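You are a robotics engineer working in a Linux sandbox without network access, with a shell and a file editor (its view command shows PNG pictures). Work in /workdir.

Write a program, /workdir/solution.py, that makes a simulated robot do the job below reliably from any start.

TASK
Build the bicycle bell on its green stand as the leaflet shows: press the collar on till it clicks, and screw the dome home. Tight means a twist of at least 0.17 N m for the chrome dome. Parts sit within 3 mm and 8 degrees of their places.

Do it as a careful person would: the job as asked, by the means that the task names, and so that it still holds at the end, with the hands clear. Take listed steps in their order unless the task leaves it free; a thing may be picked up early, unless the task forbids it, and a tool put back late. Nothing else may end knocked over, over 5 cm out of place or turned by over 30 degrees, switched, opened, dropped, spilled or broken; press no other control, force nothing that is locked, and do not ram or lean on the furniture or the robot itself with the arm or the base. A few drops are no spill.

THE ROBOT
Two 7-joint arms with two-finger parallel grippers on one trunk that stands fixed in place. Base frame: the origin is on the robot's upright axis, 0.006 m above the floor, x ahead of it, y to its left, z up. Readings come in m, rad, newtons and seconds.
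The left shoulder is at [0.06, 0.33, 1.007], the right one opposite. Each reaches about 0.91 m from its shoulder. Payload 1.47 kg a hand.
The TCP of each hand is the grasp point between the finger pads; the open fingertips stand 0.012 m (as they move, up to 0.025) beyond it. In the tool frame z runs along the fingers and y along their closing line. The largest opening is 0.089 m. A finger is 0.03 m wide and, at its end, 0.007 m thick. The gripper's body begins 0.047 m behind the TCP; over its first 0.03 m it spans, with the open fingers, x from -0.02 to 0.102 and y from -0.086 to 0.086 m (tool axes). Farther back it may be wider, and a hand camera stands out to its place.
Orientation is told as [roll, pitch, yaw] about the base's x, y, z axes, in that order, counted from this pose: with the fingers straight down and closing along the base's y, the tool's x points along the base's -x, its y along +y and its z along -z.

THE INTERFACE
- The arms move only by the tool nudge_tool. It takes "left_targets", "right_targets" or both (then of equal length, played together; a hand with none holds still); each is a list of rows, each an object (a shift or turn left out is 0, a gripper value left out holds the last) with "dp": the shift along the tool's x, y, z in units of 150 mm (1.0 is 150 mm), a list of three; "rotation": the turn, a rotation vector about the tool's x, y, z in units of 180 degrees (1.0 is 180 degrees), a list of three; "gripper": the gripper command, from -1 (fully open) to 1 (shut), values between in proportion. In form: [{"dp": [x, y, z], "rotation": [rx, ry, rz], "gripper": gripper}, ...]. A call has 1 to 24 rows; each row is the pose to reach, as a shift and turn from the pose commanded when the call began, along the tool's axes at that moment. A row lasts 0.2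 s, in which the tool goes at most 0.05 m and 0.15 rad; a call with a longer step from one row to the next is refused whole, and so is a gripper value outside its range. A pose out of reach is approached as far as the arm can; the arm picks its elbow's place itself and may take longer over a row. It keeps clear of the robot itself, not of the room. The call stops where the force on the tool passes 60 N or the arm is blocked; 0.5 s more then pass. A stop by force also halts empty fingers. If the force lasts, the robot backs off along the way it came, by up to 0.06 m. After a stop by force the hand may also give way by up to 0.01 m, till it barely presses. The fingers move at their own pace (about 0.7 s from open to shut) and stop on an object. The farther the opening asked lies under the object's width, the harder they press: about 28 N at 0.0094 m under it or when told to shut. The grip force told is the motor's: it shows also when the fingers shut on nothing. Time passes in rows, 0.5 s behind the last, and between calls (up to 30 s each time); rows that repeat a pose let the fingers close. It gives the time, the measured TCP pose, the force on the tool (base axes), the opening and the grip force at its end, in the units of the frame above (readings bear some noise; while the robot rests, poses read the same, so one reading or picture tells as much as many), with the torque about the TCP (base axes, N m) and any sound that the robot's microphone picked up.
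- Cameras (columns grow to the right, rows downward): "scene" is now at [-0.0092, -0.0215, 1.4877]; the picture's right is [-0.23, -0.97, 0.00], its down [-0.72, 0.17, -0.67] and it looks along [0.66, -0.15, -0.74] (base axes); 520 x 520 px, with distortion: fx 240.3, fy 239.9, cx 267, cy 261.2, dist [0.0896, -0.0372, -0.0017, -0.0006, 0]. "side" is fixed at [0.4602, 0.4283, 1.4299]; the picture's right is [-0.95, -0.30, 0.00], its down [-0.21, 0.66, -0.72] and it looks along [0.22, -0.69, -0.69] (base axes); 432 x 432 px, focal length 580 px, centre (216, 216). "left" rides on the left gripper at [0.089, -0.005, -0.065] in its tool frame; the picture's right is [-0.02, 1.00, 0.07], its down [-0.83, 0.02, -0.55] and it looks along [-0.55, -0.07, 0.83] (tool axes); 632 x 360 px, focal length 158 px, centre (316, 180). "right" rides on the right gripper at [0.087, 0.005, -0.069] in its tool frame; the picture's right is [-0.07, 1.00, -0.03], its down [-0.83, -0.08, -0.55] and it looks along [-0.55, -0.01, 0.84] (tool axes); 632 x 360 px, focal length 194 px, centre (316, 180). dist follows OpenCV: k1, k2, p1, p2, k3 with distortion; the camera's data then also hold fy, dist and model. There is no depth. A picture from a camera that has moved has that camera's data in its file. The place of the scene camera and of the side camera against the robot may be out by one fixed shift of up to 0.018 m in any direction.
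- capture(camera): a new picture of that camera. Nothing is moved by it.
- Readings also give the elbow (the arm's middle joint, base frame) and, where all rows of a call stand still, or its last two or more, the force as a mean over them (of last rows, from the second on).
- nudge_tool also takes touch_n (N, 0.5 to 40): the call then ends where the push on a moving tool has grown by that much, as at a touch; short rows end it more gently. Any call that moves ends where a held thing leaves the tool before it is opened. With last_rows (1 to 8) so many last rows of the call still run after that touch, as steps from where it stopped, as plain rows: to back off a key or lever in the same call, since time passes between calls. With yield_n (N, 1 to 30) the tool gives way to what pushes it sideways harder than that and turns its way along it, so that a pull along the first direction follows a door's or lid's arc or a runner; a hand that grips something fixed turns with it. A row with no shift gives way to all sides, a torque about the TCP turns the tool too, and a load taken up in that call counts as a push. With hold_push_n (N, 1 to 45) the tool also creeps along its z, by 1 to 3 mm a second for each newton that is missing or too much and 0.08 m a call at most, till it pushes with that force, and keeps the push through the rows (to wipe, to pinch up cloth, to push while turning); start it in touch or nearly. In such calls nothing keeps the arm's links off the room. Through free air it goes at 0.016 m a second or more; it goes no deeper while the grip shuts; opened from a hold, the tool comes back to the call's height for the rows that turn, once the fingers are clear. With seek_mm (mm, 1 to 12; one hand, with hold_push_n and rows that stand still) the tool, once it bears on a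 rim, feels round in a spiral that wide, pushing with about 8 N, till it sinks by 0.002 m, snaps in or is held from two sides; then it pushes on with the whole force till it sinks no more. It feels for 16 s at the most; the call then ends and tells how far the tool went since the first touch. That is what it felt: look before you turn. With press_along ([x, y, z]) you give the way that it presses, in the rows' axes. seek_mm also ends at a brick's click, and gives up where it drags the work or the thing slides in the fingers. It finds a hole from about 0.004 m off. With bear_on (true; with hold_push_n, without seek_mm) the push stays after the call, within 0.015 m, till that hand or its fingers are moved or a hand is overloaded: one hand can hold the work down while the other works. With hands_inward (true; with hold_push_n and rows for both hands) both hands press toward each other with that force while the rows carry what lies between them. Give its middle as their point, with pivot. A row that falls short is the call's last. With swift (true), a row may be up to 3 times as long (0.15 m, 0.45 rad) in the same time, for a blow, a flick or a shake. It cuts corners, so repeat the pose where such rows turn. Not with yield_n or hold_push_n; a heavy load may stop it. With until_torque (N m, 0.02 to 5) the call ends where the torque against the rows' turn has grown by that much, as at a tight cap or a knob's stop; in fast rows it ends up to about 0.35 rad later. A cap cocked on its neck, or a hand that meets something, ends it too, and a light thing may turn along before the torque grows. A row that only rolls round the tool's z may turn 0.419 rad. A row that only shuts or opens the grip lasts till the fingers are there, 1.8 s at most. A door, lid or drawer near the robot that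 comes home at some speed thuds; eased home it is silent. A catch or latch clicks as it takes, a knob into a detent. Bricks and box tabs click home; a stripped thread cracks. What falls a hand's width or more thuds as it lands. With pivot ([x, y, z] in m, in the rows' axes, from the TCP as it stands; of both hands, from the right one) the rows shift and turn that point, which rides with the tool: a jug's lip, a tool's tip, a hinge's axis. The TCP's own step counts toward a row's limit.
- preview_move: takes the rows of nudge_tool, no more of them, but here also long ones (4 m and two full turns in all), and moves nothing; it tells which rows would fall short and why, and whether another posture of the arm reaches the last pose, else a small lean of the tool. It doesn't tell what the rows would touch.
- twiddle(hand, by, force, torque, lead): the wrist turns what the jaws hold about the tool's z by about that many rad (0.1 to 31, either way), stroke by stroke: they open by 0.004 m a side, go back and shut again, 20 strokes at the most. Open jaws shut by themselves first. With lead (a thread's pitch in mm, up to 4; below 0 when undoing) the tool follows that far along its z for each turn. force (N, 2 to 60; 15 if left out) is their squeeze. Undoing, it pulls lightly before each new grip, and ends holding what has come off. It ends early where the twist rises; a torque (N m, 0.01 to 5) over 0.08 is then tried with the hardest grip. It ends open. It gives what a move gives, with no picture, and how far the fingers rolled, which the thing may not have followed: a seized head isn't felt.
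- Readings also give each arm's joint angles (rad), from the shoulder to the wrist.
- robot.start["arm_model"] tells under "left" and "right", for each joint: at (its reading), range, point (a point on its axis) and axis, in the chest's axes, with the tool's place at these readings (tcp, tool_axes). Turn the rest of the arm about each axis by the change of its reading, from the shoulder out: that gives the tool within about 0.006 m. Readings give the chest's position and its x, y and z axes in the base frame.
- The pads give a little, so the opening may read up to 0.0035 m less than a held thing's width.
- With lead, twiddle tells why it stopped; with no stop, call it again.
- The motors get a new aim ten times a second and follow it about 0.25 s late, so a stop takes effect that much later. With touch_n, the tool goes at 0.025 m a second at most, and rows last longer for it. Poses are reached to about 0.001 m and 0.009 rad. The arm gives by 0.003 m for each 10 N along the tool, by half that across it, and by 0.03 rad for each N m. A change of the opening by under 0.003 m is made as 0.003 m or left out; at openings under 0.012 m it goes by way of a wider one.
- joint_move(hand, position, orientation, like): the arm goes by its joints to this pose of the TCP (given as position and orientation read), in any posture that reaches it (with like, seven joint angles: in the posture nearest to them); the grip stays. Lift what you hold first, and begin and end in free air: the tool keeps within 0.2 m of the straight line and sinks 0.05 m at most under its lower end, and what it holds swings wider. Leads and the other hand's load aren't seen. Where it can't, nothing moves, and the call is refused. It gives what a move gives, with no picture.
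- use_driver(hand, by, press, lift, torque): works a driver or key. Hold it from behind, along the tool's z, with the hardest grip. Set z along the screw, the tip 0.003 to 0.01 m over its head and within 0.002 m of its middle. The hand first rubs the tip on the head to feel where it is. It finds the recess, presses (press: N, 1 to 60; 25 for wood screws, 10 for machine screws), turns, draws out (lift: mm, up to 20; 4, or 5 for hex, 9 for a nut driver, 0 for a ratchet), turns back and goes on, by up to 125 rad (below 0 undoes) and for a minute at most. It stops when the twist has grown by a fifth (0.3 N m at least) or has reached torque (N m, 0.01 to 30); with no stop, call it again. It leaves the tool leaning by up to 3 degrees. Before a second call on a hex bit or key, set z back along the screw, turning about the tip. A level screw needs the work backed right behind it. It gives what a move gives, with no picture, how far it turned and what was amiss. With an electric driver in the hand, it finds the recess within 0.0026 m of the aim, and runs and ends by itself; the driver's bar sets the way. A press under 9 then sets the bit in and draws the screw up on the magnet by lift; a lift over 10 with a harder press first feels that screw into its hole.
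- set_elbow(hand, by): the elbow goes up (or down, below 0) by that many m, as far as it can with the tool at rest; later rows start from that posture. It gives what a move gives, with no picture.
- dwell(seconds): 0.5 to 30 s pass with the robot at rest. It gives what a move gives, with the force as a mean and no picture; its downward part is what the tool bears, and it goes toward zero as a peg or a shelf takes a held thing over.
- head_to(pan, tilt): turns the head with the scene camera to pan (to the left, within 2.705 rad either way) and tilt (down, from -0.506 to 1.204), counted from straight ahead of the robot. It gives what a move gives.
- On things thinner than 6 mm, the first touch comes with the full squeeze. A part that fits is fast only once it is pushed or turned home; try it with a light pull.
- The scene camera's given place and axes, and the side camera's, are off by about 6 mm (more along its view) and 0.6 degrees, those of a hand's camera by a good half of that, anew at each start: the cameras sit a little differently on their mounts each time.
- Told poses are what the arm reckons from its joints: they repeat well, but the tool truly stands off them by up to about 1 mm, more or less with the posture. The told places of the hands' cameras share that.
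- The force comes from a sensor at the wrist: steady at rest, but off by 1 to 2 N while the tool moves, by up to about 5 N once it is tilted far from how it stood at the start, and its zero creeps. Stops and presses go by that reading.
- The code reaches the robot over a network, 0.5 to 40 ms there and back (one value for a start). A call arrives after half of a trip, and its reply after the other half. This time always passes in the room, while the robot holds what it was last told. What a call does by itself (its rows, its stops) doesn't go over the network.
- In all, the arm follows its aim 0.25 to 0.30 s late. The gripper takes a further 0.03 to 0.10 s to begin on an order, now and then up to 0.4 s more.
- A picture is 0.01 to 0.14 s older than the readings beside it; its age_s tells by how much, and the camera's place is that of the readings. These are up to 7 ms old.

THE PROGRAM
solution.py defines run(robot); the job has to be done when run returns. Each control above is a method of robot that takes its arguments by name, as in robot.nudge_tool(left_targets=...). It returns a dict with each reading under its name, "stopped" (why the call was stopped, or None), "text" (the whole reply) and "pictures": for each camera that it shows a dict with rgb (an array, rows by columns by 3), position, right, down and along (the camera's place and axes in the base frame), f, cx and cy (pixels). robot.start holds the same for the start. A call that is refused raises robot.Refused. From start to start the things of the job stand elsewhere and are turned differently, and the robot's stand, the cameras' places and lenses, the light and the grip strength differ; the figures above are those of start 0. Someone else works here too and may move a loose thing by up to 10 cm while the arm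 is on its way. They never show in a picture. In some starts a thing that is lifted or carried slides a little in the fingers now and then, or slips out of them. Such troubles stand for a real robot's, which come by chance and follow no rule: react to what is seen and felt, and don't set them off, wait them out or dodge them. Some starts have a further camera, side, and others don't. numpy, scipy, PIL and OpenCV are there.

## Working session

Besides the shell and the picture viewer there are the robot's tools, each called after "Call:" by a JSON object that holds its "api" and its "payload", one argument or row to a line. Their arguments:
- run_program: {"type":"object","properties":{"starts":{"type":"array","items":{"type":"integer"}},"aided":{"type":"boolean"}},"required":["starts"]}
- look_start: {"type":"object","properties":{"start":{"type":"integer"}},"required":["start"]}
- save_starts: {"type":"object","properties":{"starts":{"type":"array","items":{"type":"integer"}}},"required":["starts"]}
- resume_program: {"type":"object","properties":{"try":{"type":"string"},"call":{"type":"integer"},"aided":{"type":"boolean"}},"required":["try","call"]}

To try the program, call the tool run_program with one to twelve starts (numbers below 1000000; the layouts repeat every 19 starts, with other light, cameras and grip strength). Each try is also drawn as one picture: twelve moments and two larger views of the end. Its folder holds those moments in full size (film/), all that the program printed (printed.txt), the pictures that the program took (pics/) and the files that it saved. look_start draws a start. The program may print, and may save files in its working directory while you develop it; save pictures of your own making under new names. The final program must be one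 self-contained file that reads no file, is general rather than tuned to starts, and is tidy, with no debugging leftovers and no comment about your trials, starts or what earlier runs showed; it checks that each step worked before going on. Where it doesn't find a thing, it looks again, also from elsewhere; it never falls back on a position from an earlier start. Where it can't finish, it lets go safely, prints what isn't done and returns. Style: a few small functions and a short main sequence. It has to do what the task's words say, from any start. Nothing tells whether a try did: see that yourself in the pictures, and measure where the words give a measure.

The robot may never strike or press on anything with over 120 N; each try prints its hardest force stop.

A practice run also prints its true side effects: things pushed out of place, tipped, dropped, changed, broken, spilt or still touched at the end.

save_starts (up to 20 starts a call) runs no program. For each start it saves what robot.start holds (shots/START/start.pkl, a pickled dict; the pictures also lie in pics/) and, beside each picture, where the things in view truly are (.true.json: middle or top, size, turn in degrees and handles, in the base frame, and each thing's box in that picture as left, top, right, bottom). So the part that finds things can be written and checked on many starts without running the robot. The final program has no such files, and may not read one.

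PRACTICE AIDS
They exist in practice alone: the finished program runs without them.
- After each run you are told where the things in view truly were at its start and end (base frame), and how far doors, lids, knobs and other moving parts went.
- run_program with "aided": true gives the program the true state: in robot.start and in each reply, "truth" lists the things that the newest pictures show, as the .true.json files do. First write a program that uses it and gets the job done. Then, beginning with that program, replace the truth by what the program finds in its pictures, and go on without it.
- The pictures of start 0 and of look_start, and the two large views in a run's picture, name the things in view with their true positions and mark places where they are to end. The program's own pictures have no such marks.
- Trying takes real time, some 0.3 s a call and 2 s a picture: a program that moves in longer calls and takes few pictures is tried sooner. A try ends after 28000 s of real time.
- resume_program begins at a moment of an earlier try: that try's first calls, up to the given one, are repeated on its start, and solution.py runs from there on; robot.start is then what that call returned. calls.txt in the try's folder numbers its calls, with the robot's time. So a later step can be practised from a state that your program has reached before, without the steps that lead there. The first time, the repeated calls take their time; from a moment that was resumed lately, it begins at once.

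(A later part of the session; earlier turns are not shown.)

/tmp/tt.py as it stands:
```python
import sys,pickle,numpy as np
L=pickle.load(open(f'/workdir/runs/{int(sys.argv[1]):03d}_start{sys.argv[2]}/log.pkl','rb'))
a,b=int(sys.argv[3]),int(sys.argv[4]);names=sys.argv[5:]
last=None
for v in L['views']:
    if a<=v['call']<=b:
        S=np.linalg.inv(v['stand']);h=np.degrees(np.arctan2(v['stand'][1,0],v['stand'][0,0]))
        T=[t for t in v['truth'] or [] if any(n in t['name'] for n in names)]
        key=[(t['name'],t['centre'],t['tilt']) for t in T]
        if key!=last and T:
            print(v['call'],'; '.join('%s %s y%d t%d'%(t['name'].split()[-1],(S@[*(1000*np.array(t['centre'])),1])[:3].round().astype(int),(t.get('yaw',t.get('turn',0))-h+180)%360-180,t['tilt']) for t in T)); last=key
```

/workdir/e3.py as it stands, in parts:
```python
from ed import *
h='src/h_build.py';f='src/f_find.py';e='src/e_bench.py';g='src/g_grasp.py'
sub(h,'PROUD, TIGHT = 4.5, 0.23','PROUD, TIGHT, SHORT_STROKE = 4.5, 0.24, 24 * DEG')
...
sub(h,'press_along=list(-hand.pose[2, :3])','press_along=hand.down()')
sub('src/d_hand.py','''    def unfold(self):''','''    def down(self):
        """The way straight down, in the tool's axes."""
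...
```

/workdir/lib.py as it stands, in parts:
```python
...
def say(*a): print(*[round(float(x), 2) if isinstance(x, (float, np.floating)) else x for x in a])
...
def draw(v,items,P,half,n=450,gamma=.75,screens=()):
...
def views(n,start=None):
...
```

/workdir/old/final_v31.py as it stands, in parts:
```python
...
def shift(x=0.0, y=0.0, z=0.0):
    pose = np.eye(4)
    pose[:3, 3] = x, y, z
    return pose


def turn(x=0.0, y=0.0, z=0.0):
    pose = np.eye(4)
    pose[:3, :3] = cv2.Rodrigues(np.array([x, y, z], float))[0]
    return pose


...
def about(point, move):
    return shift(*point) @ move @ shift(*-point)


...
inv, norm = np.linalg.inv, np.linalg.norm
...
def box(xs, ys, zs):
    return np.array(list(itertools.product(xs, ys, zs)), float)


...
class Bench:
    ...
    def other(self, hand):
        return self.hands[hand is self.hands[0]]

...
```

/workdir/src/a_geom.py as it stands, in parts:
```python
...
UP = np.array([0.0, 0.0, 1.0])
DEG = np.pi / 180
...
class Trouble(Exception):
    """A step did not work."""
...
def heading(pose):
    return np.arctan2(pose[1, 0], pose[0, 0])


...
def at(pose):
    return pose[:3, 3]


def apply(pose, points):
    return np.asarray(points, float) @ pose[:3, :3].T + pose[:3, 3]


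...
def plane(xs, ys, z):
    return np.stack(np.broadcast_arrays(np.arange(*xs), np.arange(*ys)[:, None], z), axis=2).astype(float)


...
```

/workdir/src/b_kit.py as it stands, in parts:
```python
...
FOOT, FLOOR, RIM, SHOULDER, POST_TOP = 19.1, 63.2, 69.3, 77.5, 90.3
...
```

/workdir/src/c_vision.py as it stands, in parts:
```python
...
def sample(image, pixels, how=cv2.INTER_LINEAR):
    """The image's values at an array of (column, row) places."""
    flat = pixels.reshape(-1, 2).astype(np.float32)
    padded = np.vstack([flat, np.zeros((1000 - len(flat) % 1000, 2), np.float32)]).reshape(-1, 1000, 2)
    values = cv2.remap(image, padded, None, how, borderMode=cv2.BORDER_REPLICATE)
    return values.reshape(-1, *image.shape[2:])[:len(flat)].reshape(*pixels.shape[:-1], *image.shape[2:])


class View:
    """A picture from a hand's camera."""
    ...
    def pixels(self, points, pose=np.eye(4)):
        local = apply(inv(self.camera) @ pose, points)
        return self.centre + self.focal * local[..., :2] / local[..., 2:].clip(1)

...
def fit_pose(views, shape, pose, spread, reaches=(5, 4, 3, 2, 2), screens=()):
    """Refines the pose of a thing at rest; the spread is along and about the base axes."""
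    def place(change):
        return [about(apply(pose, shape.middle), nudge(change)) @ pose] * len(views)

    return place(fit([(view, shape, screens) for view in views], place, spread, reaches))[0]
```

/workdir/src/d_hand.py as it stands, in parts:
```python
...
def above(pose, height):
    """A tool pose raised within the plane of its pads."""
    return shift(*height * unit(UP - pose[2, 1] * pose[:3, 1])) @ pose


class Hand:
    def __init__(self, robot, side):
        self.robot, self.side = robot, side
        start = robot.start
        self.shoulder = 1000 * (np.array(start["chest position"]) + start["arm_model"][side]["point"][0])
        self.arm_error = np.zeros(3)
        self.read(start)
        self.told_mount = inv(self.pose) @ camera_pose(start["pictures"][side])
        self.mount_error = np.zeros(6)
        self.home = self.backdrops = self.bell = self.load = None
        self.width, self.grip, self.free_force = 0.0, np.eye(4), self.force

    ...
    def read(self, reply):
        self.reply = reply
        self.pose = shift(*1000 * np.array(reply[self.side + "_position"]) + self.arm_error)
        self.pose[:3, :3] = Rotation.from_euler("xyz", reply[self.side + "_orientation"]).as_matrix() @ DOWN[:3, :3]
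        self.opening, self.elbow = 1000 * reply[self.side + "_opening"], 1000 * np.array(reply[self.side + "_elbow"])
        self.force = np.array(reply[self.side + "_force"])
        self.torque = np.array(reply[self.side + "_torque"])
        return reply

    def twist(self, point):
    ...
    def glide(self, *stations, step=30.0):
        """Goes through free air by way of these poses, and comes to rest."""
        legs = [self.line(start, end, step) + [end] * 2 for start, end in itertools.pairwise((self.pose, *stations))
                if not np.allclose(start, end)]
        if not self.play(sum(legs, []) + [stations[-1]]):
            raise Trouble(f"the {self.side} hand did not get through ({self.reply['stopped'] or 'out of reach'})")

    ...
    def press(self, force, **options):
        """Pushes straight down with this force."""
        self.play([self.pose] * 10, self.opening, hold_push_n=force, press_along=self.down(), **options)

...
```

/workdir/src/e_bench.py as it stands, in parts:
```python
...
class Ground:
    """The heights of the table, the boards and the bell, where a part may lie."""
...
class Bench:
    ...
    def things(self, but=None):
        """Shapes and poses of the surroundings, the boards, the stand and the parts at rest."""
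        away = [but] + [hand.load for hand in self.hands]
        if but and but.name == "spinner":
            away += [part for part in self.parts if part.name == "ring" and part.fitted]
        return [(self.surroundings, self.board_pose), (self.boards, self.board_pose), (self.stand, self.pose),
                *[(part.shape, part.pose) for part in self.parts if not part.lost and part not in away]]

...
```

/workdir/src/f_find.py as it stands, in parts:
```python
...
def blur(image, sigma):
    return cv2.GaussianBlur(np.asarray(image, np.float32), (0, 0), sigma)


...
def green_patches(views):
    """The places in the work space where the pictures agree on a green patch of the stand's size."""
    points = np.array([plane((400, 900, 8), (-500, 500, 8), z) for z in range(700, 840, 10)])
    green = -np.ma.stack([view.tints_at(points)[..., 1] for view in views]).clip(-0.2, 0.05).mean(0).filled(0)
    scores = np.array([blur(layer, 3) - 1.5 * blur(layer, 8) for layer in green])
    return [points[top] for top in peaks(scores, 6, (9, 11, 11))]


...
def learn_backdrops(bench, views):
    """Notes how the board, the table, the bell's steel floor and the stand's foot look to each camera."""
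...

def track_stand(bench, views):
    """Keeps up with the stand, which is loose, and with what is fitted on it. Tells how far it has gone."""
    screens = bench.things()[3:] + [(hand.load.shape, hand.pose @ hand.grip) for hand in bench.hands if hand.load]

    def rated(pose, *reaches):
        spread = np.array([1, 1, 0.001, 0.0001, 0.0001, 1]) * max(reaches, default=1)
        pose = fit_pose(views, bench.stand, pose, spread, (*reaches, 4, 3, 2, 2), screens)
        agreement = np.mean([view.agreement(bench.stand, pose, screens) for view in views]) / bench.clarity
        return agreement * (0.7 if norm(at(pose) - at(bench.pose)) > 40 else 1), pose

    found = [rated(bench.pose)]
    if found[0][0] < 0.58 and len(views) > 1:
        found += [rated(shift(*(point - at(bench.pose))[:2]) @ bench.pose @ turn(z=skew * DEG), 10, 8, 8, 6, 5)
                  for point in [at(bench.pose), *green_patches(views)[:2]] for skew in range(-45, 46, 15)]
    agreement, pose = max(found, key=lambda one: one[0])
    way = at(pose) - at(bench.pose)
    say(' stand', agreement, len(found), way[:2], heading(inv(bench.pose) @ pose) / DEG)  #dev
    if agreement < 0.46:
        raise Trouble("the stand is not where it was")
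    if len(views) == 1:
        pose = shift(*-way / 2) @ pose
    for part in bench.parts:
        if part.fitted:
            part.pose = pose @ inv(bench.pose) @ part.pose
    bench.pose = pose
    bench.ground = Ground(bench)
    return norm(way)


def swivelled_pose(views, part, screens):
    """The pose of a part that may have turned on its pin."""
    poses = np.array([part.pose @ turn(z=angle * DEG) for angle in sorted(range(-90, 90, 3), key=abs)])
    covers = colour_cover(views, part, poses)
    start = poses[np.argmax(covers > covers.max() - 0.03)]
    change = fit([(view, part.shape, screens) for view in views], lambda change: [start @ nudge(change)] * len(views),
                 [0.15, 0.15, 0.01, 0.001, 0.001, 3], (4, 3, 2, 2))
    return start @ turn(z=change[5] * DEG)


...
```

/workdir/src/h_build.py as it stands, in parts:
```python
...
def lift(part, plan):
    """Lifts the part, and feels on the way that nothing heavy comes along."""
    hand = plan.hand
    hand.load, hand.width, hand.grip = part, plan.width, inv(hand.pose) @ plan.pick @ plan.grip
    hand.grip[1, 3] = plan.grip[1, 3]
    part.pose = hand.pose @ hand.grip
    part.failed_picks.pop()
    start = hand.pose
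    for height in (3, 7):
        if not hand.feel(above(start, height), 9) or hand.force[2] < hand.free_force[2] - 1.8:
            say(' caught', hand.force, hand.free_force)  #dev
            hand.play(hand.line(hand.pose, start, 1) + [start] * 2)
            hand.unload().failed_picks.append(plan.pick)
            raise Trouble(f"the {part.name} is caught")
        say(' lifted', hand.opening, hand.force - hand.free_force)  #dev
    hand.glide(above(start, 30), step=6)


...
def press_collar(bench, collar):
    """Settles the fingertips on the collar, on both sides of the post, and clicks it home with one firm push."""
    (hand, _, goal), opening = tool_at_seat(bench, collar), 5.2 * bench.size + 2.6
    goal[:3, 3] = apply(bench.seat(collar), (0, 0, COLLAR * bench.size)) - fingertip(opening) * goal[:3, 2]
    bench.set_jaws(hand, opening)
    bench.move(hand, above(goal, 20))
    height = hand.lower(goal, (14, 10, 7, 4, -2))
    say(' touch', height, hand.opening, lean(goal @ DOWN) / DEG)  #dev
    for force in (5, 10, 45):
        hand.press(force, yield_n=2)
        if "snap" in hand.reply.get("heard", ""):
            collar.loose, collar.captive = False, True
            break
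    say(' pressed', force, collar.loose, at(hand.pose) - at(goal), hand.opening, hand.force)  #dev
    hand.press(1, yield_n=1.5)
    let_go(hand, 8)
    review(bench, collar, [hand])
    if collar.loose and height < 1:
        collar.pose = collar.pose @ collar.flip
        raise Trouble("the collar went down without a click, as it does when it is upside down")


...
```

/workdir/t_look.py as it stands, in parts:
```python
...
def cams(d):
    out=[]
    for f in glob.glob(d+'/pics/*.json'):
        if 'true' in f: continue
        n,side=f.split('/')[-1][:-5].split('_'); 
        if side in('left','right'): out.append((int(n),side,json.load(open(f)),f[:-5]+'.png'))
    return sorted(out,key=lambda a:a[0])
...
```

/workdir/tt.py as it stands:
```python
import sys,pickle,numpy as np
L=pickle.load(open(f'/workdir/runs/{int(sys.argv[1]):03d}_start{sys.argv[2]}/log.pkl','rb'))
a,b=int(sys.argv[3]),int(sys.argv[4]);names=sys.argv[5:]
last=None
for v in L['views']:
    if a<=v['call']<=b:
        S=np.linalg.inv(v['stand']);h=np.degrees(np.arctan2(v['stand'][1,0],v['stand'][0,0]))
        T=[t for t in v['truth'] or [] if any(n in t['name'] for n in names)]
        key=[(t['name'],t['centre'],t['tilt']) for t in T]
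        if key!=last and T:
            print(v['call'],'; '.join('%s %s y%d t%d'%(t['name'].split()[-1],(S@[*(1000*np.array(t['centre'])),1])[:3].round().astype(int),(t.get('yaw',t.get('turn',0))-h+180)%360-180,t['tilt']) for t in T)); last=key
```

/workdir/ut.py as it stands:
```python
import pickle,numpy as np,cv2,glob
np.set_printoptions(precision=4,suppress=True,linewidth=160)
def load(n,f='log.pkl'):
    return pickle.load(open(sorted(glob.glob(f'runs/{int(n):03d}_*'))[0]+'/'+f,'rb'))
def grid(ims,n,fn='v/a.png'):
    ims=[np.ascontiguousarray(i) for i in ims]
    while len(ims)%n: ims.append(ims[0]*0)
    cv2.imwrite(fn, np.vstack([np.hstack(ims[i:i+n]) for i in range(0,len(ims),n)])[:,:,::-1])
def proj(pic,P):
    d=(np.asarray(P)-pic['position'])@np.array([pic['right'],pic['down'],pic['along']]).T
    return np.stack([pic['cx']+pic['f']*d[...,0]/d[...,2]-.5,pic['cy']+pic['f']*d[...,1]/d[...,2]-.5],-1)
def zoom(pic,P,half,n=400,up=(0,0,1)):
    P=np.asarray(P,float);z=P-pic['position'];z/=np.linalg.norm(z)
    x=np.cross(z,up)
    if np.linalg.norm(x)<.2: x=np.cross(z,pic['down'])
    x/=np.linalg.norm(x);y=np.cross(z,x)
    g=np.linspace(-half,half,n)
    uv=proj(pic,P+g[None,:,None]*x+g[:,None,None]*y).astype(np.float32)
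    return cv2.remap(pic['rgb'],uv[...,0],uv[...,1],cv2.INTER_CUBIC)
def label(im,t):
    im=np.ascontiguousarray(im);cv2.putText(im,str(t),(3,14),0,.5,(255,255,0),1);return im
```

View /workdir/v/chk.png

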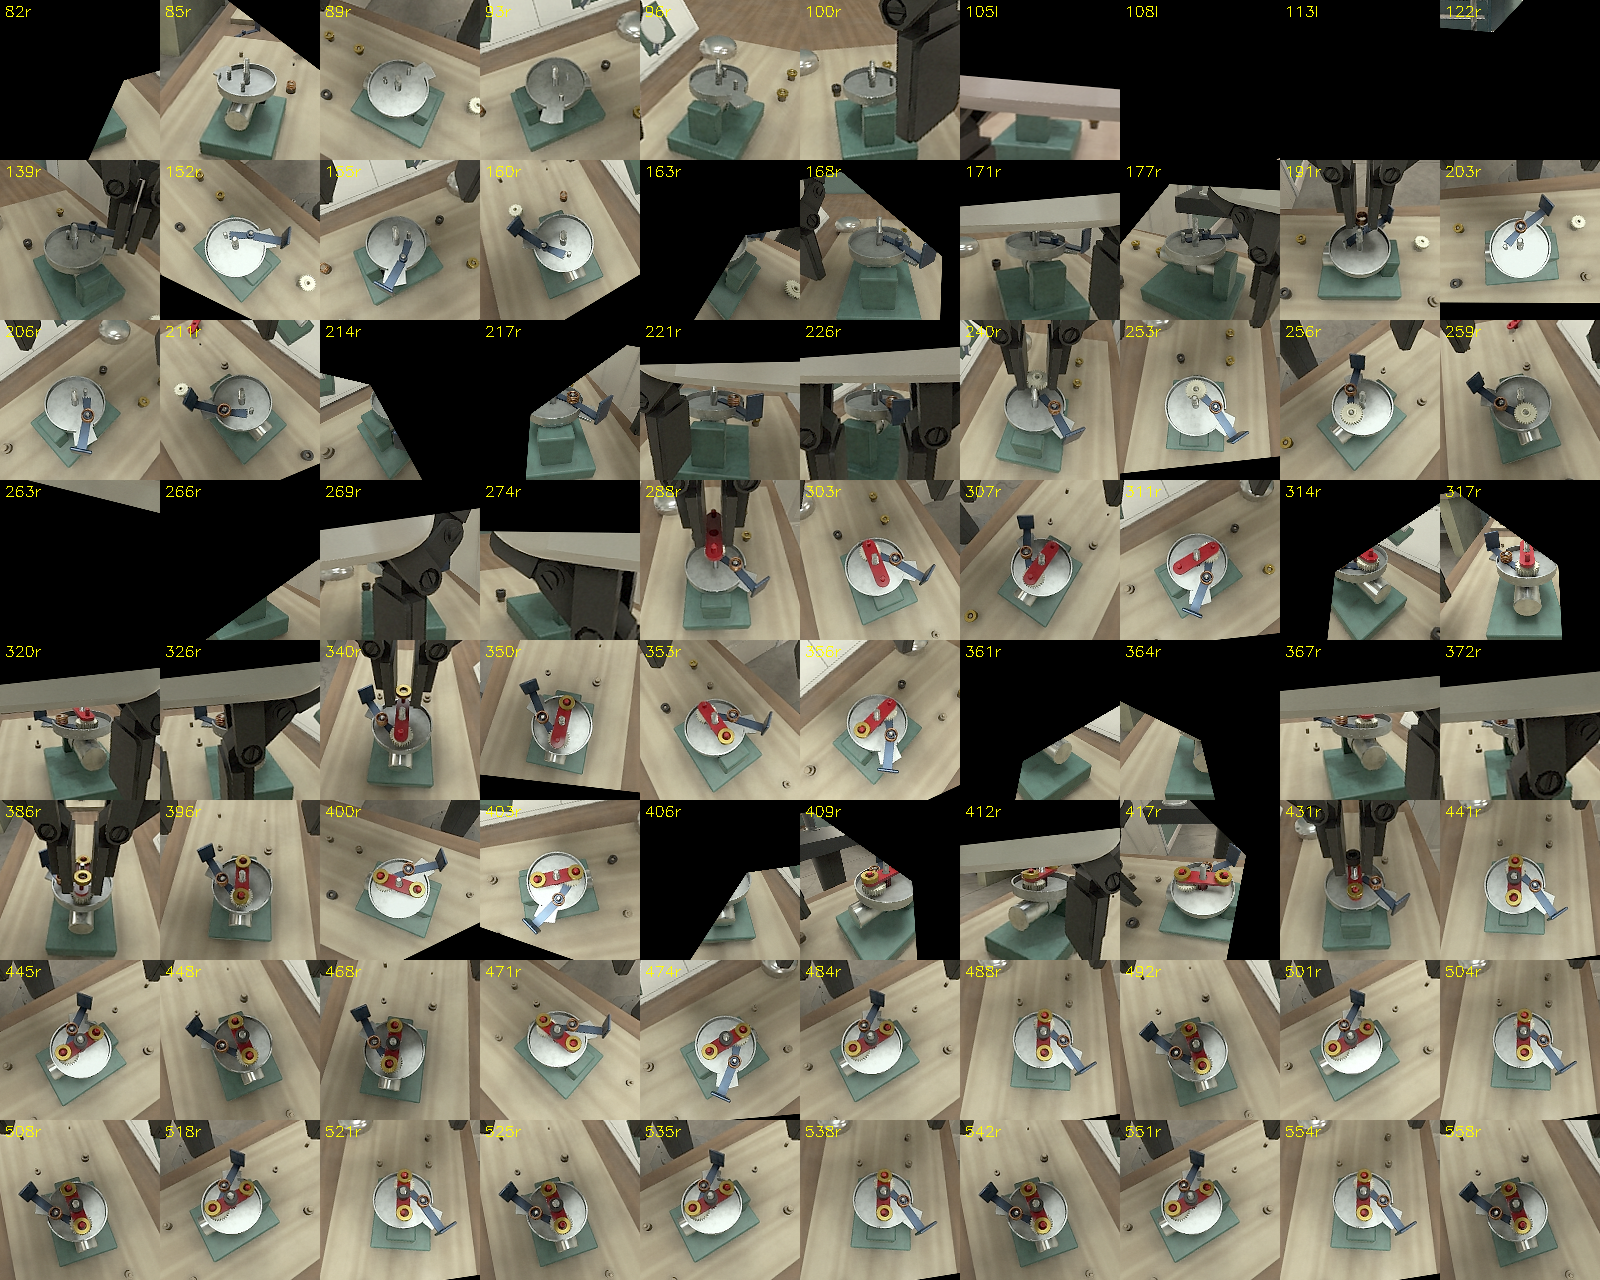

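```bash
cd /workdir && cat lib.py | head -60; sed -n 1,60p t30.py
```

```text
import glob as _g
for _f in sorted(_g.glob('/workdir/src/[a-y]_*.py')): exec(compile(open(_f).read(),_f,'exec'))
def say(*a): print(*[round(float(x), 2) if isinstance(x, (float, np.floating)) else x for x in a])
def check(*p): return ''
from ut import load,grid,label
import pickle,time
np.set_printoptions(precision=2,suppress=True,linewidth=170)
class FakeRobot:
    def __init__(s,n): s.start=pickle.load(open(f'/workdir/shots/{n}/start.pkl','rb')) if isinstance(n,int) else n
def draw(v,items,P,half,n=450,gamma=.75,screens=()):
    eye=at(v.camera);z=unit(P-eye);x=unit(np.cross(z,UP if abs(z[2])<.97 else v.camera[:3,1]));y=np.cross(z,x);g=np.linspace(-half,half,n)
    im=cv2.remap(v.rgb,v.pixels(P+g[None,:,None]*x+g[:,None,None]*y).astype(np.float32),None,cv2.INTER_CUBIC)
    im=(255*(im/255.)**gamma).astype(np.uint8)
    for (shape,T),col in zip(items,itertools.cycle([(0,255,0),(255,255,0),(0,255,255),(255,0,255)])):
        pts,_,_=v.outline(shape,T,screens);d=apply(T,pts)-eye;d=d*(norm(P-eye)/(d@z))[:,None]
        for a,b in (np.stack([d@x,d@y],1)/half+1)/2*(n-1):
            if 0<a<n and 0<b<n: cv2.circle(im,(int(a*16),int(b*16)),12,col,-1,cv2.LINE_AA,4)
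    return im
def old_views(n,start=0):
    R=FakeRobot(start);H={s:Hand(R,s) for s in('left','right')};V=[]
    for r in load(n):
        h=H[r['side']];h.opening=r['w']*1000;v=View(r['pic'],h);v.tag=r['tag'];v.truth=r['truth'];V.append(v)
    return H,V
def views(n,start=None):
    d=sorted(_g.glob(f'/workdir/runs/{int(n):03d}_start{"*" if start is None else start}'))[0];L=pickle.load(open(d+'/log.pkl','rb'))
    b=Bench(FakeRobot(L['start']));b.set_kit(L['stand'],L['size']);b.board_pose=L['board']
    for h,e in zip(b.hands,L['errors']): h.mount_error,h.arm_error=e
    V=[]
    for i,r in enumerate(L['views']):
        h=b.hands[r['side']=='right'];h.opening=r['w'];h.told_mount=r['told_mount'];p=dict(r['pic']);p['rgb']=cv2.imdecode(p['rgb'],1);v=View(p,h);v.r=r;v.tag=r['tag'];v.n=i;V.append(v)
    b.L=L;b.clarity=.65
    return b,V
def beliefs(b,v):
    r=v.r;it=[(b.stand,r['stand'])]
    it+=[(p.shape,v.tool@r['grip'] if i==r['load'] else T) for i,(p,T) in enumerate(zip(b.parts,r['parts'])) if T is not None]
    return it
def sub(f,a,b):
    s=open(f).read(); assert a in s,(f,a); open(f,'w').write(s.replace(a,b))
def starts(n): return sorted(int(d.split('start')[1]) for d in _g.glob(f'/workdir/runs/{int(n):03d}_*'))
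NAMES={'lever':'thumb lever','spring':'lever spring','cog':'cog','spinner':'spinner','ring':'striker ring','collar':'collar','dome':'chrome dome'}
def truth_of(b,part):
    return min(b.L['truth'][NAMES[part.name]],key=lambda t:t['centre'][2]-.01*t['centre'][1])
def true_pose(b,part):
    t=truth_of(b,part);R=turn(z=(t['yaw']+(35.8 if part.name=='lever' else 0))*DEG)
    return shift(*1000*np.array(t['centre'])-apply(R,part.shape.middle))@R
def state(run,s,call):
    b,V=views(run,s);v=[v for v in V if v.r['call']>=call][0];r=v.r
    b.pose,b.board_pose=r['stand'],r['board']
    for p,T,f in zip(b.parts,r['parts'],r['fitted']): p.lost=T is None;p.pose=np.eye(4) if T is None else T;p.fitted=f
    b.set_next_edge(r['edge'])
    for h in b.hands: h.can_follow=lambda *a:True;h.pose=h.home
    b.park=lambda **k:None
    return b,V
# track_fitted on all logged reviews / bell surveys vs truth
from lib import *
import lib,sys
lib.say=lambda *a:None
for a in sys.argv[1:]:
    run,s=a.split(':');b,V=views(run,s);n=[v.n for v in V if 'survey' in v.tag][0];b.pose=V[n].r['stand'];learn_backdrops(b,V[:n]);out=[]
    for key,g in itertools.groupby(V,lambda v:'review' in v.tag or 'survey_bell' in v.tag):
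        G=list(g)
        if not key: continue
        W=G[:3];r=W[-1].r;b.pose,b.board_pose=r['stand'],r['board']
        for p,T,f in zip(b.parts,r['parts'],r['fitted']): p.lost=T is None;p.pose=np.eye(4) if T is None else T;p.fitted=f
        was=[p.fitted for p in b.parts];track_stand(b,W);track_fitted(b,W)
        T={t['name']:t for t in r['truth']};o=f"#{r['call']}"
        for i in (0,3):
            p=b.parts[i]
            if was[i] and NAMES[p.name] in T: o+=' %.0f/%.0f'%((heading(inv(b.seat(p))@p.pose)/DEG+90)%180-90,(T[NAMES[p.name]]['yaw']-heading(b.pose)/DEG+90)%180-90)
        o+=''.join(' r%.2f'%match(W,p,p.pose,b.things(p)[2:]) for p,w in zip(b.parts,was) if w and p.name=='ring' and in_sight(W,p,p.pose,b.things(p)[2:]))
        out.append(o+''.join(' !'+p.name for p,w in zip(b.parts,was) if w and not p.fitted))
    print(a,' | '.join(out),flush=True);del b,V,W,G
```

```bash
cd /workdir && cat > t40.py <<'E'
from lib import *
import lib,sys,json
from t_look import cams
def picview(b,c,w=89):
    h=b.hands[c[1]=='right'];h.opening=w;p=dict(c[2]);p['rgb']=cv2.imread(c[3])[...,::-1].copy();return View(p,h)
if __name__=='__main__':
    b,V=views(80,173)
    n=[v.n for v in V if 'survey' in v.tag][0];b.pose=V[n].r['stand'];learn_backdrops(b,V[:n])
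    R=[v for v in V if 'press_collar' in v.tag];r=R[0].r
    b.pose,b.board_pose=r['stand'],r['board'];b.clarity=.71
    for p,T,f in zip(b.parts,r['parts'],r['fitted']): p.lost=T is None;p.pose=np.eye(4) if T is None else T;p.fitted=f
    C={c[0]:c for c in cams('runs/079_start173')}
    ims=[]
    for ns in ((441,445,448),(468,471,474),(484,488,492),(501,504,508)):
        W=[picview(b,C[n]) for n in ns]
        try: track_stand(b,W)
        except Trouble as t: print(t)
        print(ns,at(b.pose),heading(b.pose)/DEG)
        ims+=[draw(v,[(b.stand,b.pose)],apply(b.pose,40*UP),60,400) for v in W]
    cv2.imwrite('v/chk.png',np.vstack([np.hstack(ims[i:i+3]) for i in (0,3,6)])[...,::-1])
E
python3 t40.py; grep -n " stand \|pressed\| touch " runs/080_start173/full.txt | cut -c1-100 | tail -14
```

```text
 stand 0.99 1 [ 1.15 -0.12] -0.36
(441, 445, 448) [ 639.14 -203.45  760.94] -97.90136812823788
 stand 0.49 22 [-3.77 -2.83] 3.89
(468, 471, 474) [ 635.37 -206.28  760.94] -94.01596119616832
 stand 0.6 1 [-1.48 -0.82] -2.39
(484, 488, 492) [ 633.89 -207.1   760.94] -96.41090397291539
 stand 0.98 1 [-2.08 -0.13] -3.17
(501, 504, 508) [ 631.81 -207.23  760.94] -99.58272252068903
62:#269  stand 1.01 1 [-0.14  0.1 ] 0.21
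71:#296  stand 0.92 1 [-0.19  0.2 ] 0.58
75:#312  stand 1.03 1 [ 0.13 -0.07] -0.51
85:#339  stand 0.98 1 [-0.03  0.37] -0.03
89:#355  stand 1.02 1 [-0.  -0.2] 0.0
100:#382  stand 0.95 1 [-0.07  0.16] 0.38
109:#401  stand 1.0 1 [-0.04 -0.55] -0.61
117:#410  touch 2.25 6.5 0.0
119:#413  pressed 45 False [-0.22 -0.48 -0.15] 7.3 [ 0.3 -1.  43.8]
121:#426  stand 0.94 22 [-6.9  -2.12] -0.26
140:#488  stand 0.87 1 [0.39 0.16] 0.28
147:#508  stand 0.94 1 [ 0.65 -0.29] -0.21
172:#574  stand 0.93 1 [2.14 0.46] -0.04
229:#657  stand 0.98 1 [-0.72 -0.75] -2.98
```

View /workdir/v/chk.png

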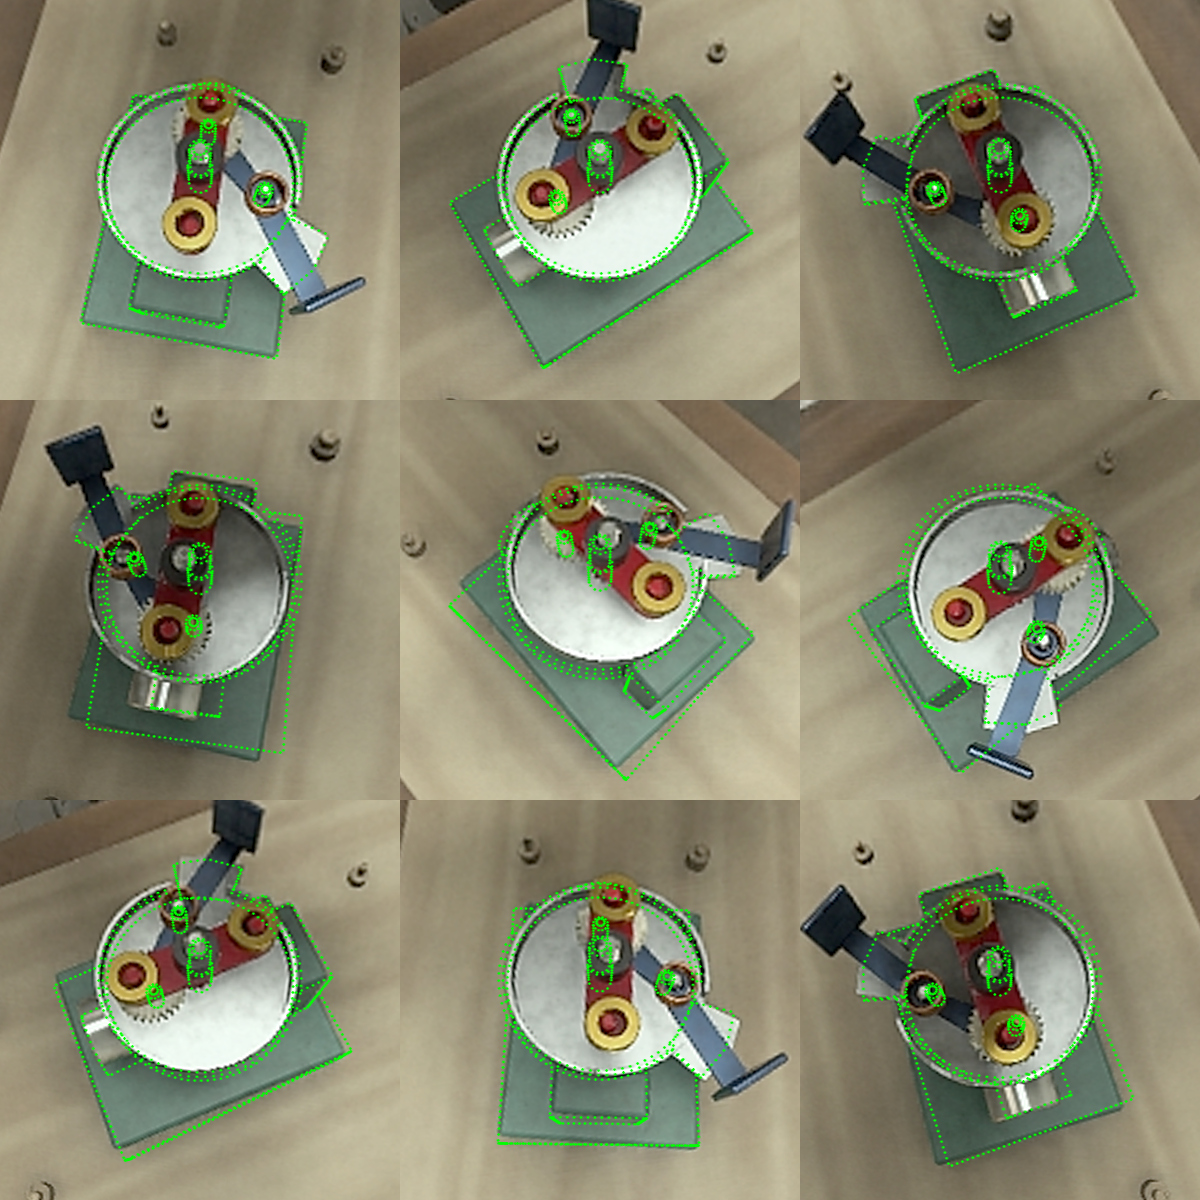

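```bash
cd /workdir && for f in runs/0{58,59,6?,7?,8?}_*/full.txt; do grep -A8 " pressed " $f | grep "pressed\| stand " | head -2 | tr '\n' ' ' | sed -E "s/ +/ /g; s|^|$(basename $(dirname $f)) |"; [ -n "$(grep ' pressed ' $f)" ] && echo; done 2>/dev/null | cut -c1-170; cat runs/0{58,66,70,80}_*/full.txt | grep "  stand " | awk '{printf "%.1f\n",$3}' | sort | uniq -c; python3 tt.py 80 173 398 430 "bell base" collar 2>&1 | head -40
```

```text
058_start100 #413 pressed 45 False [-0.57 -0.14 0.38] 7.5 [ 2.5 0.1 42.9] #427 stand 1.02 1 [ 0.03 -0.11] -0.13 
058_start101 #488 pressed 45 False [-0.59 0.2 0.49] 5.2 [-2.2 0.6 3.5] #501 stand 1.1 1 [0.24 0.1 ] 0.09 
058_start102 #454 pressed 45 False [-0.79 0.13 0.24] 4.4 [-1.8 -1.5 44.8] #467 stand 0.93 1 [-2.37 -1.24] -0.71 
058_start103 #469 pressed 45 True [-0.47 -0.02 1.16] 4.8 [ 0.1 0. 43.7] #482 stand 0.99 1 [0.01 0.04] -0.12 
058_start104 #402 pressed 5 False [ 0.39 -0.26 0.7 ] 8.4 [1.2 0.8 4. ] #415 stand 1.03 1 [-0.02 -0.07] 0.03 
058_start93 #472 pressed 10 False [-0.16 0.31 0.88] 7.8 [ 0.6 -0.2 10.6] #486 stand 0.86 1 [-0.07 0.02] -0.01 
058_start94 #435 pressed 5 False [-0.12 1.05 1.23] 7.6 [-0.9 -0.8 4.4] #448 stand 0.98 1 [0.02 0.08] -0.04 
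058_start95 #410 pressed 10 False [-0.06 -0.2 1.41] 7.4 [-1.2 -0.1 10.4] #424 stand 0.94 1 [0.2 0.05] -0.09 
058_start96 #444 pressed 45 False [-0.54 -0.52 1.13] 5.3 [-2.6 -0.9 5. ] #457 stand 0.96 1 [ 0.19 -0.04] -0.19 
058_start97 #410 pressed 45 False [-0.59 0.49 0.3 ] 7.7 [-1.3 -0.9 44.1] #423 stand 1.01 22 [-4.31 -1.55] -0.11 
058_start98 #484 pressed 45 False [-0.04 -0.26 0.55] 4.9 [-2.4 -0.4 3. ] #497 stand 0.78 1 [0.31 0.05] -0.17 
058_start99 #457 pressed 45 False [-1.07 -0.01 1.52] 5.5 [-2. 0.7 4.4] #471 stand 0.87 1 [ 0.03 -0.05] -0.0 
066_start105 #525 pressed 45 False [-2.25 0.65 -1.99] 17.3 [-1.5 -0.1 44.1] #538 stand 0.97 1 [-2.73 -1.98] -0.62 
066_start106 #649 pressed 45 False [ 0.57 0.24 -0.27] 6.5 [-3. -1.1 44.6] #663 stand 1.01 1 [-0.02 0.08] -0.05 
066_start107 #453 pressed 45 False [-0.44 0.31 0.08] 6.4 [-2.3 -1.6 45.6] #466 stand 0.97 1 [0.09 0.13] 0.06 
066_start108 #418 pressed 45 False [-0.81 -0.46 0.39] 6.6 [-0.7 -1.5 44.4] #431 stand 0.99 22 [-3.83 -2.03] -2.64 
066_start109 #424 pressed 45 False [-1.1 0.52 0.43] 6.4 [-0.6 0.1 44. ] #437 stand 0.97 1 [ 0.11 -0. ] 0.03 
066_start110 #420 pressed 10 False [0.01 0.66 0.7 ] 7.1 [-1.5 0.3 10.1] #433 stand 1.01 1 [ 0.04 -0.05] 0.02 
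066_start111 #454 pressed 45 False [0.47 1.02 0.44] 4.7 [-2.6 -0.5 2.6] #467 stand 0.95 1 [0.85 0.36] 0.04 
066_start112 #493 pressed 10 False [-0.04 0.2 0.46] 8.0 [-1.7 -0.5 10.8] #507 stand 0.95 1 [ 0.19 -0.02] -0.05 
066_start113 #441 pressed 45 False [-0.43 1.31 0.28] 4.3 [-1.3 -0.8 46. ] #455 stand 1.05 1 [-0.17 -0.03] 0.07 
066_start114 #469 pressed 45 False [-0.58 -0.07 1.49] 4.7 [-1.6 0.1 2.9] #483 stand 1.05 1 [0.05 0.12] -0.13 
066_start115 #420 pressed 45 False [-0.87 -0.08 1.32] 6.4 [-3.6 -1. 4.5] #433 stand 0.77 1 [0.19 0.18] -0.07 
066_start120 #483 pressed 10 False [ 0.15 -0.7 0.57] 8.0 [-2.2 0.1 9.4] #497 stand 0.98 1 [-0.07 0.06] 0.27 
070_start116 #424 pressed 45 False [ 0.41 -0.12 -0.2 ] 6.3 [-0.7 -0.5 46.1] #438 stand 0.99 1 [-2.01 -0.7 ] 0.02 
070_start134 #450 pressed 45 False [-0.17 -0.6 0.72] 6.6 [-2.5 -0.9 3.9] #464 stand 0.95 1 [ 0.22 -0.01] -0.05 
080_start147 #564 pressed 45 False [-0.17 -0.79 0.08] 8.3 [-0.9 -1. 43.9] #577 stand 0.96 22 [-4.07 -1.73] -1.78 
080_start159 #417 pressed 45 True [-0.27 -0.58 0.33] 4.5 [-4.4 -0.2 3.5] #430 stand 0.91 1 [ 0.21 -0.04] -0.14 
080_start173 #413 pressed 45 False [-0.22 -0.48 -0.15] 7.3 [ 0.3 -1. 43.8] #426 stand 0.94 22 [-6.9 -2.12] -0.26 
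      1 0.5
      7 0.6
     35 0.7
    133 0.8
    217 0.9
    183 1.0
     27 1.1
398 collar [ 0  0 75] y179 t0; base [-1 -2 41] y0 t0
420 collar [ 2 -7 74] y-179 t0; base [ 2 -9 41] y0 t0
429 base [-1 -2 41] y0 t0
```

```bash
cd /workdir && python3 - <<'E'
def sub(f,a,b):
    s=open(f).read(); assert s.count(a)==1,(f,a); open(f,'w').write(s.replace(a,b))
sub('src/d_hand.py','''        self.arm_error = np.zeros(3)
        self.read(start)''','''        self.arm_error, self.clicked = np.zeros(3), False
        self.read(start)''')
sub('src/d_hand.py','''        self.torque = np.array(reply[self.side + "_torque"])
''','''        self.torque = np.array(reply[self.side + "_torque"])
        self.clicked |= "snap" in str(reply.get("heard"))
''')
sub('src/h_build.py','''    for force in (5, 10, 45):
        hand.press(force, yield_n=2)
        if "snap" in hand.reply.get("heard", ""):
''','''    for force in (5, 10, 45):
        hand.press(force, yield_n=2)
        if hand.clicked or bench.other(hand).clicked:
''')
sub('src/h_build.py','''        say(' lifted', hand.opening, hand.force - hand.free_force)  #dev
    hand.glide(above(start, 30), step=6)
''','''        say(' lifted', hand.opening, hand.force - hand.free_force)  #dev
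    hand.glide(above(start, 30), step=6)
''')
sub('src/f_find.py','''    found = [rated(bench.pose)]
    if found[0][0] < 0.58 and len(views) > 1:
        found += [rated(shift(*(point - at(bench.pose))[:2]) @ bench.pose @ turn(z=skew * DEG), 10, 8, 8, 6, 5)
                  for point in [at(bench.pose), *green_patches(views)[:2]] for skew in range(-45, 46, 15)]
    agreement, pose = max(found, key=lambda one: one[0])
    way = at(pose) - at(bench.pose)
    say(' stand', agreement, len(found), way[:2], heading(inv(bench.pose) @ pose) / DEG)  #dev
''','''    def nearby(pose):
        return [rated(shift(*offset) @ pose, 6, 5) for offset in box(range(-10, 11, 5), range(-10, 11, 5), (0,))]

    def afar(pose):
        return [rated(shift(*(point - at(pose))[:2]) @ pose @ turn(z=skew * DEG), 10, 8, 8, 6, 5)
                for point in [at(pose), *green_patches(views)[:2]] for skew in range(-45, 46, 15)]

    agreement, pose = rated(bench.pose)
    for seek, enough in ((nearby, 0.75), (afar, 0.6), (nearby, 0.75)):
        if agreement < enough and len(views) > 1:
            say('  seek', seek.__name__, agreement)  #dev
            agreement, pose = max([(agreement, pose), *seek(pose)], key=lambda one: one[0])
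    way = at(pose) - at(bench.pose)
    say(' stand', agreement, len(views), way[:2], heading(inv(bench.pose) @ pose) / DEG)  #dev
''')
E
cat > t41.py <<'E'
# track_stand from displaced beliefs on logged reviews
from lib import *
import lib,sys,time
lib.say=lambda *a:None
old={};old.update(vars(lib));s=open('old/final_v31.py').read();a=s.index('def track_stand');exec(s[a:s.index('def swivelled_pose')],old)
rng=np.random.default_rng(1)
for a in sys.argv[1:]:
    run,s=a.split(':');b,V=views(run,s);n=[v.n for v in V if 'survey' in v.tag][0];b.pose=V[n].r['stand'];learn_backdrops(b,V[:n])
    b.clarity=float([l for l in open(f'runs/{int(run):03d}_start{s}/full.txt') if ' kit ' in l][-1].split()[2])
    G=[list(g)[:3] for k,g in itertools.groupby(V,lambda v:'review' in v.tag) if k]
    out={'old':[],'new':[]};T={'old':0,'new':0}
    for W in (G[1],G[-2],G[-1]):
        r=W[-1].r
        def reset(M):
            b.pose,b.board_pose=M@r['stand'],r['board']
            for p,P,f in zip(b.parts,r['parts'],r['fitted']): p.lost=P is None;p.pose=np.eye(4) if P is None else (M@P if norm((at(P)-at(r['stand']))[:2])<40 else P);p.fitted=f
        reset(np.eye(4));track_stand(b,W);ref=b.pose
        for d,y in ((0,0),(5,2),(8,0),(8,5),(12,8),(20,20)):
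            ang=rng.uniform(0,7);M=shift(d*np.cos(ang),d*np.sin(ang))@about(at(ref),turn(z=y*DEG*rng.choice([-1,1])))@ref@inv(r['stand'])
            for k,f in (('old',old['track_stand']),('new',track_stand)):
                reset(M);t=time.process_time()
                try: f(b,W);out[k].append('%.1f'%(norm(at(b.pose)-at(ref))+.3*abs(heading(inv(ref)@b.pose))/DEG))
                except Trouble: out[k].append(' X ')
                T[k]=max(T[k],time.process_time()-t)
        for k in out: out[k].append('|')
    for k in out: print(a,k,*out[k],'%.0fs'%T[k],flush=True)
E
export OMP_NUM_THREADS=1 OPENBLAS_NUM_THREADS=1; python3 t40.py; (timeout 500 python3 t41.py 80:173 80:147 66:105 > /tmp/a.txt & timeout 500 python3 t41.py 66:115 58:98 66:108 > /tmp/b.txt; wait); cat /tmp/a.txt /tmp/b.txt
```

```text
 stand 0.99 3 [ 1.15 -0.12] -0.36
(441, 445, 448) [ 639.14 -203.45  760.94] -97.90136812823788
  seek nearby 0.32
 stand 0.94 3 [-7.16 -3.58] -1.69
(468, 471, 474) [ 631.98 -207.03  760.94] -99.59484698317286
 stand 1.01 3 [-0.09 -0.17] -0.06
(484, 488, 492) [ 631.88 -207.2   760.94] -99.65803910883031
 stand 0.99 3 [-0.16 -0.03] -0.08
(501, 504, 508) [ 631.73 -207.23  760.94] -99.73801957500608
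80:173 old 0.0 0.0 0.0 0.0  X   X  | 0.0 0.0 0.0 0.0  X   X  | 0.0 0.0 0.1 0.0  X   X  | 5s
80:173 new 0.0 0.0 0.0 0.0 0.0 0.0 | 0.0 0.0 0.0 0.0 0.0 0.0 | 0.0 0.0 0.1 0.0 0.0 0.0 | 12s
80:147 old 0.0 0.0 0.0 0.0  X   X  | 0.0 0.0 0.0 0.0  X   X  | 0.0 0.0 0.0 0.0  X   X  | 5s
80:147 new 0.0 0.0 0.0 0.0 0.0  X  | 0.0 0.0 0.0 0.0 0.0  X  | 0.0 0.0 0.0 0.0 0.1  X  | 12s
66:105 old 0.0 0.0 0.0 0.0  X   X  | 0.0 0.0 0.3 0.0  X   X  | 0.0 0.0 0.0 0.0  X   X  | 5s
66:105 new 0.0 0.0 0.0 0.0 0.0 0.0 | 0.0 0.0 0.0 0.0 0.0 0.1 | 0.0 0.0 0.0 0.0 0.1  X  | 13s
66:115 old 0.0 0.0  X  0.0  X   X  | 0.0 0.0 0.0 0.0  X   X  | 0.0 0.1  X  0.1  X   X  | 5s
66:115 new 0.0 0.0 0.0 0.0 0.0 0.0 | 0.0 0.0 0.0 0.0 0.0  X  | 0.0 0.0 0.1 0.1 0.0 0.1 | 12s
58:98 old 0.0 0.0 0.0 0.0  X   X  | 0.1 0.0 0.0 0.1  X   X  | 0.0 0.1 0.0  X   X   X  | 5s
58:98 new 0.0 0.0 0.1 0.0 0.1 0.0 | 0.1 0.0 0.1 0.1 0.0 3.6 | 0.0 0.0 0.0 0.1 0.0  X  | 13s
```

```bash
cd /workdir && python3 - <<'E'
def sub(f,a,b):
    s=open(f).read(); assert s.count(a)==1,(f,a); open(f,'w').write(s.replace(a,b))
sub('src/f_find.py','''        return [rated(shift(*(point - at(pose))[:2]) @ pose @ turn(z=skew * DEG), 10, 8, 8, 6, 5)
                for point in [at(pose), *green_patches(views)[:2]] for skew in range(-45, 46, 15)]
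''','''        return [rated(greenest_pose(views, pose @ turn(z=skew * DEG), bench.size), 10, 8, 8, 6, 5)
                for skew in range(-40, 41, 10)]
''')
sub('src/f_find.py','''def track_stand(bench, views):''','''def greenest_pose(views, pose, size):
    """The stand's pose, shifted to where its foot covers the most green."""
    offsets = plane((-120, 121, 4), (-120, 121, 4), 0).reshape(-1, 3)
    points = offsets[:, None] + apply(pose, size * plane((-45, 46, 5), (-35, 36, 5), FOOT).reshape(-1, 3))
    green = np.mean([(norm((sample(view.tints, view.pixels(points)) - view.hand.backdrops[3]) / (0.8, 0.12, 0.12),
                           axis=2) < 1).mean(1) for view in views], axis=0)
    return shift(*offsets[np.argmax(green)]) @ pose


def track_stand(bench, views):''')
E
sed -i 's/for d,y in ((0,0),(5,2),(8,0),(8,5),(12,8),(20,20))/for d,y in ((20,20),(3,25),(45,10),(90,25))/; s/for W in (G\[1\],G\[-2\],G\[-1\])/for W in (G[1],G[-1])/; s/for k,f in (("old",old\["track_stand"\]),/for k,f in (/' t41.py; sed -i "s/(('old',old\['track_stand'\]),('new',track_stand))/(('new',track_stand),)/" t41.py
export OMP_NUM_THREADS=1 OPENBLAS_NUM_THREADS=1; (timeout 500 python3 t41.py 80:173 80:147 66:105 80:159 > /tmp/a.txt & timeout 500 python3 t41.py 66:115 58:98 66:108 66:111 > /tmp/b.txt; wait); cat /tmp/a.txt /tmp/b.txt | grep new
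```

```text
80:173 new 0.0 8.4  X  0.0 | 0.0 0.0  X   X  | 13s
80:147 new 0.0 6.6 0.0 0.0 | 0.1 0.1  X   X  | 13s
66:105 new 0.0 7.4 0.0 0.0 | 0.1 0.0  X   X  | 13s
80:159 new 0.0 7.3 0.0 0.0 | 0.0 7.7 0.0 0.0 | 11s
66:115 new 0.0 6.2 0.0 0.0 |  X  0.1  X   X  | 13s
58:98 new 0.0 0.0 0.0 0.0 |  X  0.0  X   X  | 13s
66:108 new 5.5 6.7 0.0  X  | 0.2 0.1  X   X  | 13s
66:111 new 0.0 7.5 0.0 0.0 | 0.3 0.1  X   X  | 12s
```

```bash
cd /workdir && python3 - <<'E'
def sub(f,a,b):
    s=open(f).read(); assert s.count(a)==1,(f,a); open(f,'w').write(s.replace(a,b))
s=open('src/f_find.py').read()
a=s.index('def greenest_pose');b=s.index('def swivelled_pose')
s=s[:a]+'''def fit_stand(bench, views, pose, *reaches):
    """How well the stand is seen near this pose, and its pose there. What sits on it hides it in part."""
    screens = [(shape, pose @ inv(bench.pose) @ place if norm((at(place) - at(bench.pose))[:2]) < 30 else place)
               for shape, place in bench.things()[3:]]
    screens += [(hand.load.shape, hand.pose @ hand.grip) for hand in bench.hands if hand.load]
    spread = np.array([1, 1, 0.001, 0.0001, 0.0001, 1]) * max(reaches, default=1)
    pose = fit_pose(views, bench.stand, pose, spread, (*reaches, 4, 3, 2, 2), screens)
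    agreement = np.mean([view.agreement(bench.stand, pose, screens) for view in views]) / bench.clarity
    return agreement * (0.7 if norm(at(pose) - at(bench.pose)) > 40 else 1), pose


def seek_nearby(bench, views, pose):
    offsets = box(range(-10, 11, 5), range(-10, 11, 5), (0,))
    return [fit_stand(bench, views, shift(*offset) @ pose, 6, 5) for offset in offsets]


def seek_afar(bench, views, pose):
    """Fits of the stand at various turns, each from the place where its foot covers the most green."""
    offsets = box(range(-120, 121, 4), range(-120, 121, 4), (0,))
    foot = bench.size * box(range(-45, 46, 5), range(-35, 36, 5), (FOOT,))
    greens = [blur(norm((view.tints - view.hand.backdrops[3]) / (0.8, 0.12, 0.12), axis=2) < 1, 1) for view in views]
    for turned in [pose @ turn(z=skew * DEG) for skew in range(-40, 41, 10)]:
        points = offsets[:, None] + apply(turned, foot)
        cover = sum(sample(green, view.pixels(points)).mean(1) for green, view in zip(greens, views))
        yield fit_stand(bench, views, shift(*offsets[np.argmax(cover)]) @ turned, 10, 8, 8, 6, 5)


def track_stand(bench, views):
    """Keeps up with the stand, which is loose, and with what is fitted on it. Tells how far it has gone."""
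    agreement, pose = fit_stand(bench, views, bench.pose)
    for seek in (seek_nearby, seek_afar, seek_nearby):
        if agreement < 0.75 and len(views) > 1:
            say('  seek', seek.__name__, agreement)  #dev
            agreement, pose = max([(agreement, pose), *seek(bench, views, pose)], key=lambda found: found[0])
    way = at(pose) - at(bench.pose)
    say(' stand', agreement, len(views), way[:2], heading(inv(bench.pose) @ pose) / DEG)  #dev
    if agreement < 0.46:
        raise Trouble("the stand is not where it was")
    if len(views) == 1:
        pose = shift(*-way / 2) @ pose
    for part in bench.parts:
        if part.fitted:
            part.pose = pose @ inv(bench.pose) @ part.pose
    bench.pose = pose
    bench.ground = Ground(bench)
    return norm(way)


'''+s[b:]
open('src/f_find.py','w').write(s)
E
export OMP_NUM_THREADS=1 OPENBLAS_NUM_THREADS=1; (timeout 550 python3 t41.py 80:173 80:147 66:105 80:159 > /tmp/a.txt & timeout 550 python3 t41.py 66:115 58:98 66:108 66:111 > /tmp/b.txt; wait); cat /tmp/a.txt /tmp/b.txt | grep new
```

```text
80:173 new 0.0 0.0  X  0.0 | 0.0 0.0  X  0.0 | 9s
80:147 new 0.0 0.0 0.0 0.0 | 0.0 0.1 0.0 0.0 | 9s
66:105 new 0.0 0.0 0.0 0.0 | 0.0 0.0 0.0 0.0 | 9s
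80:159 new 0.0 0.0 0.0 0.0 | 0.0 0.0 0.0 0.0 | 9s
66:115 new 0.0 0.0 0.0 0.0 | 0.0 0.0  X  0.0 | 9s
58:98 new 0.0 0.0 0.0 0.0 | 0.0 0.0 0.0 0.0 | 9s
66:108 new 6.9 7.2 0.0  X  | 0.1 0.1  X   X  | 10s
66:111 new 0.0 0.0 0.0 0.0 | 0.1 0.1 0.1 0.1 | 10s
```

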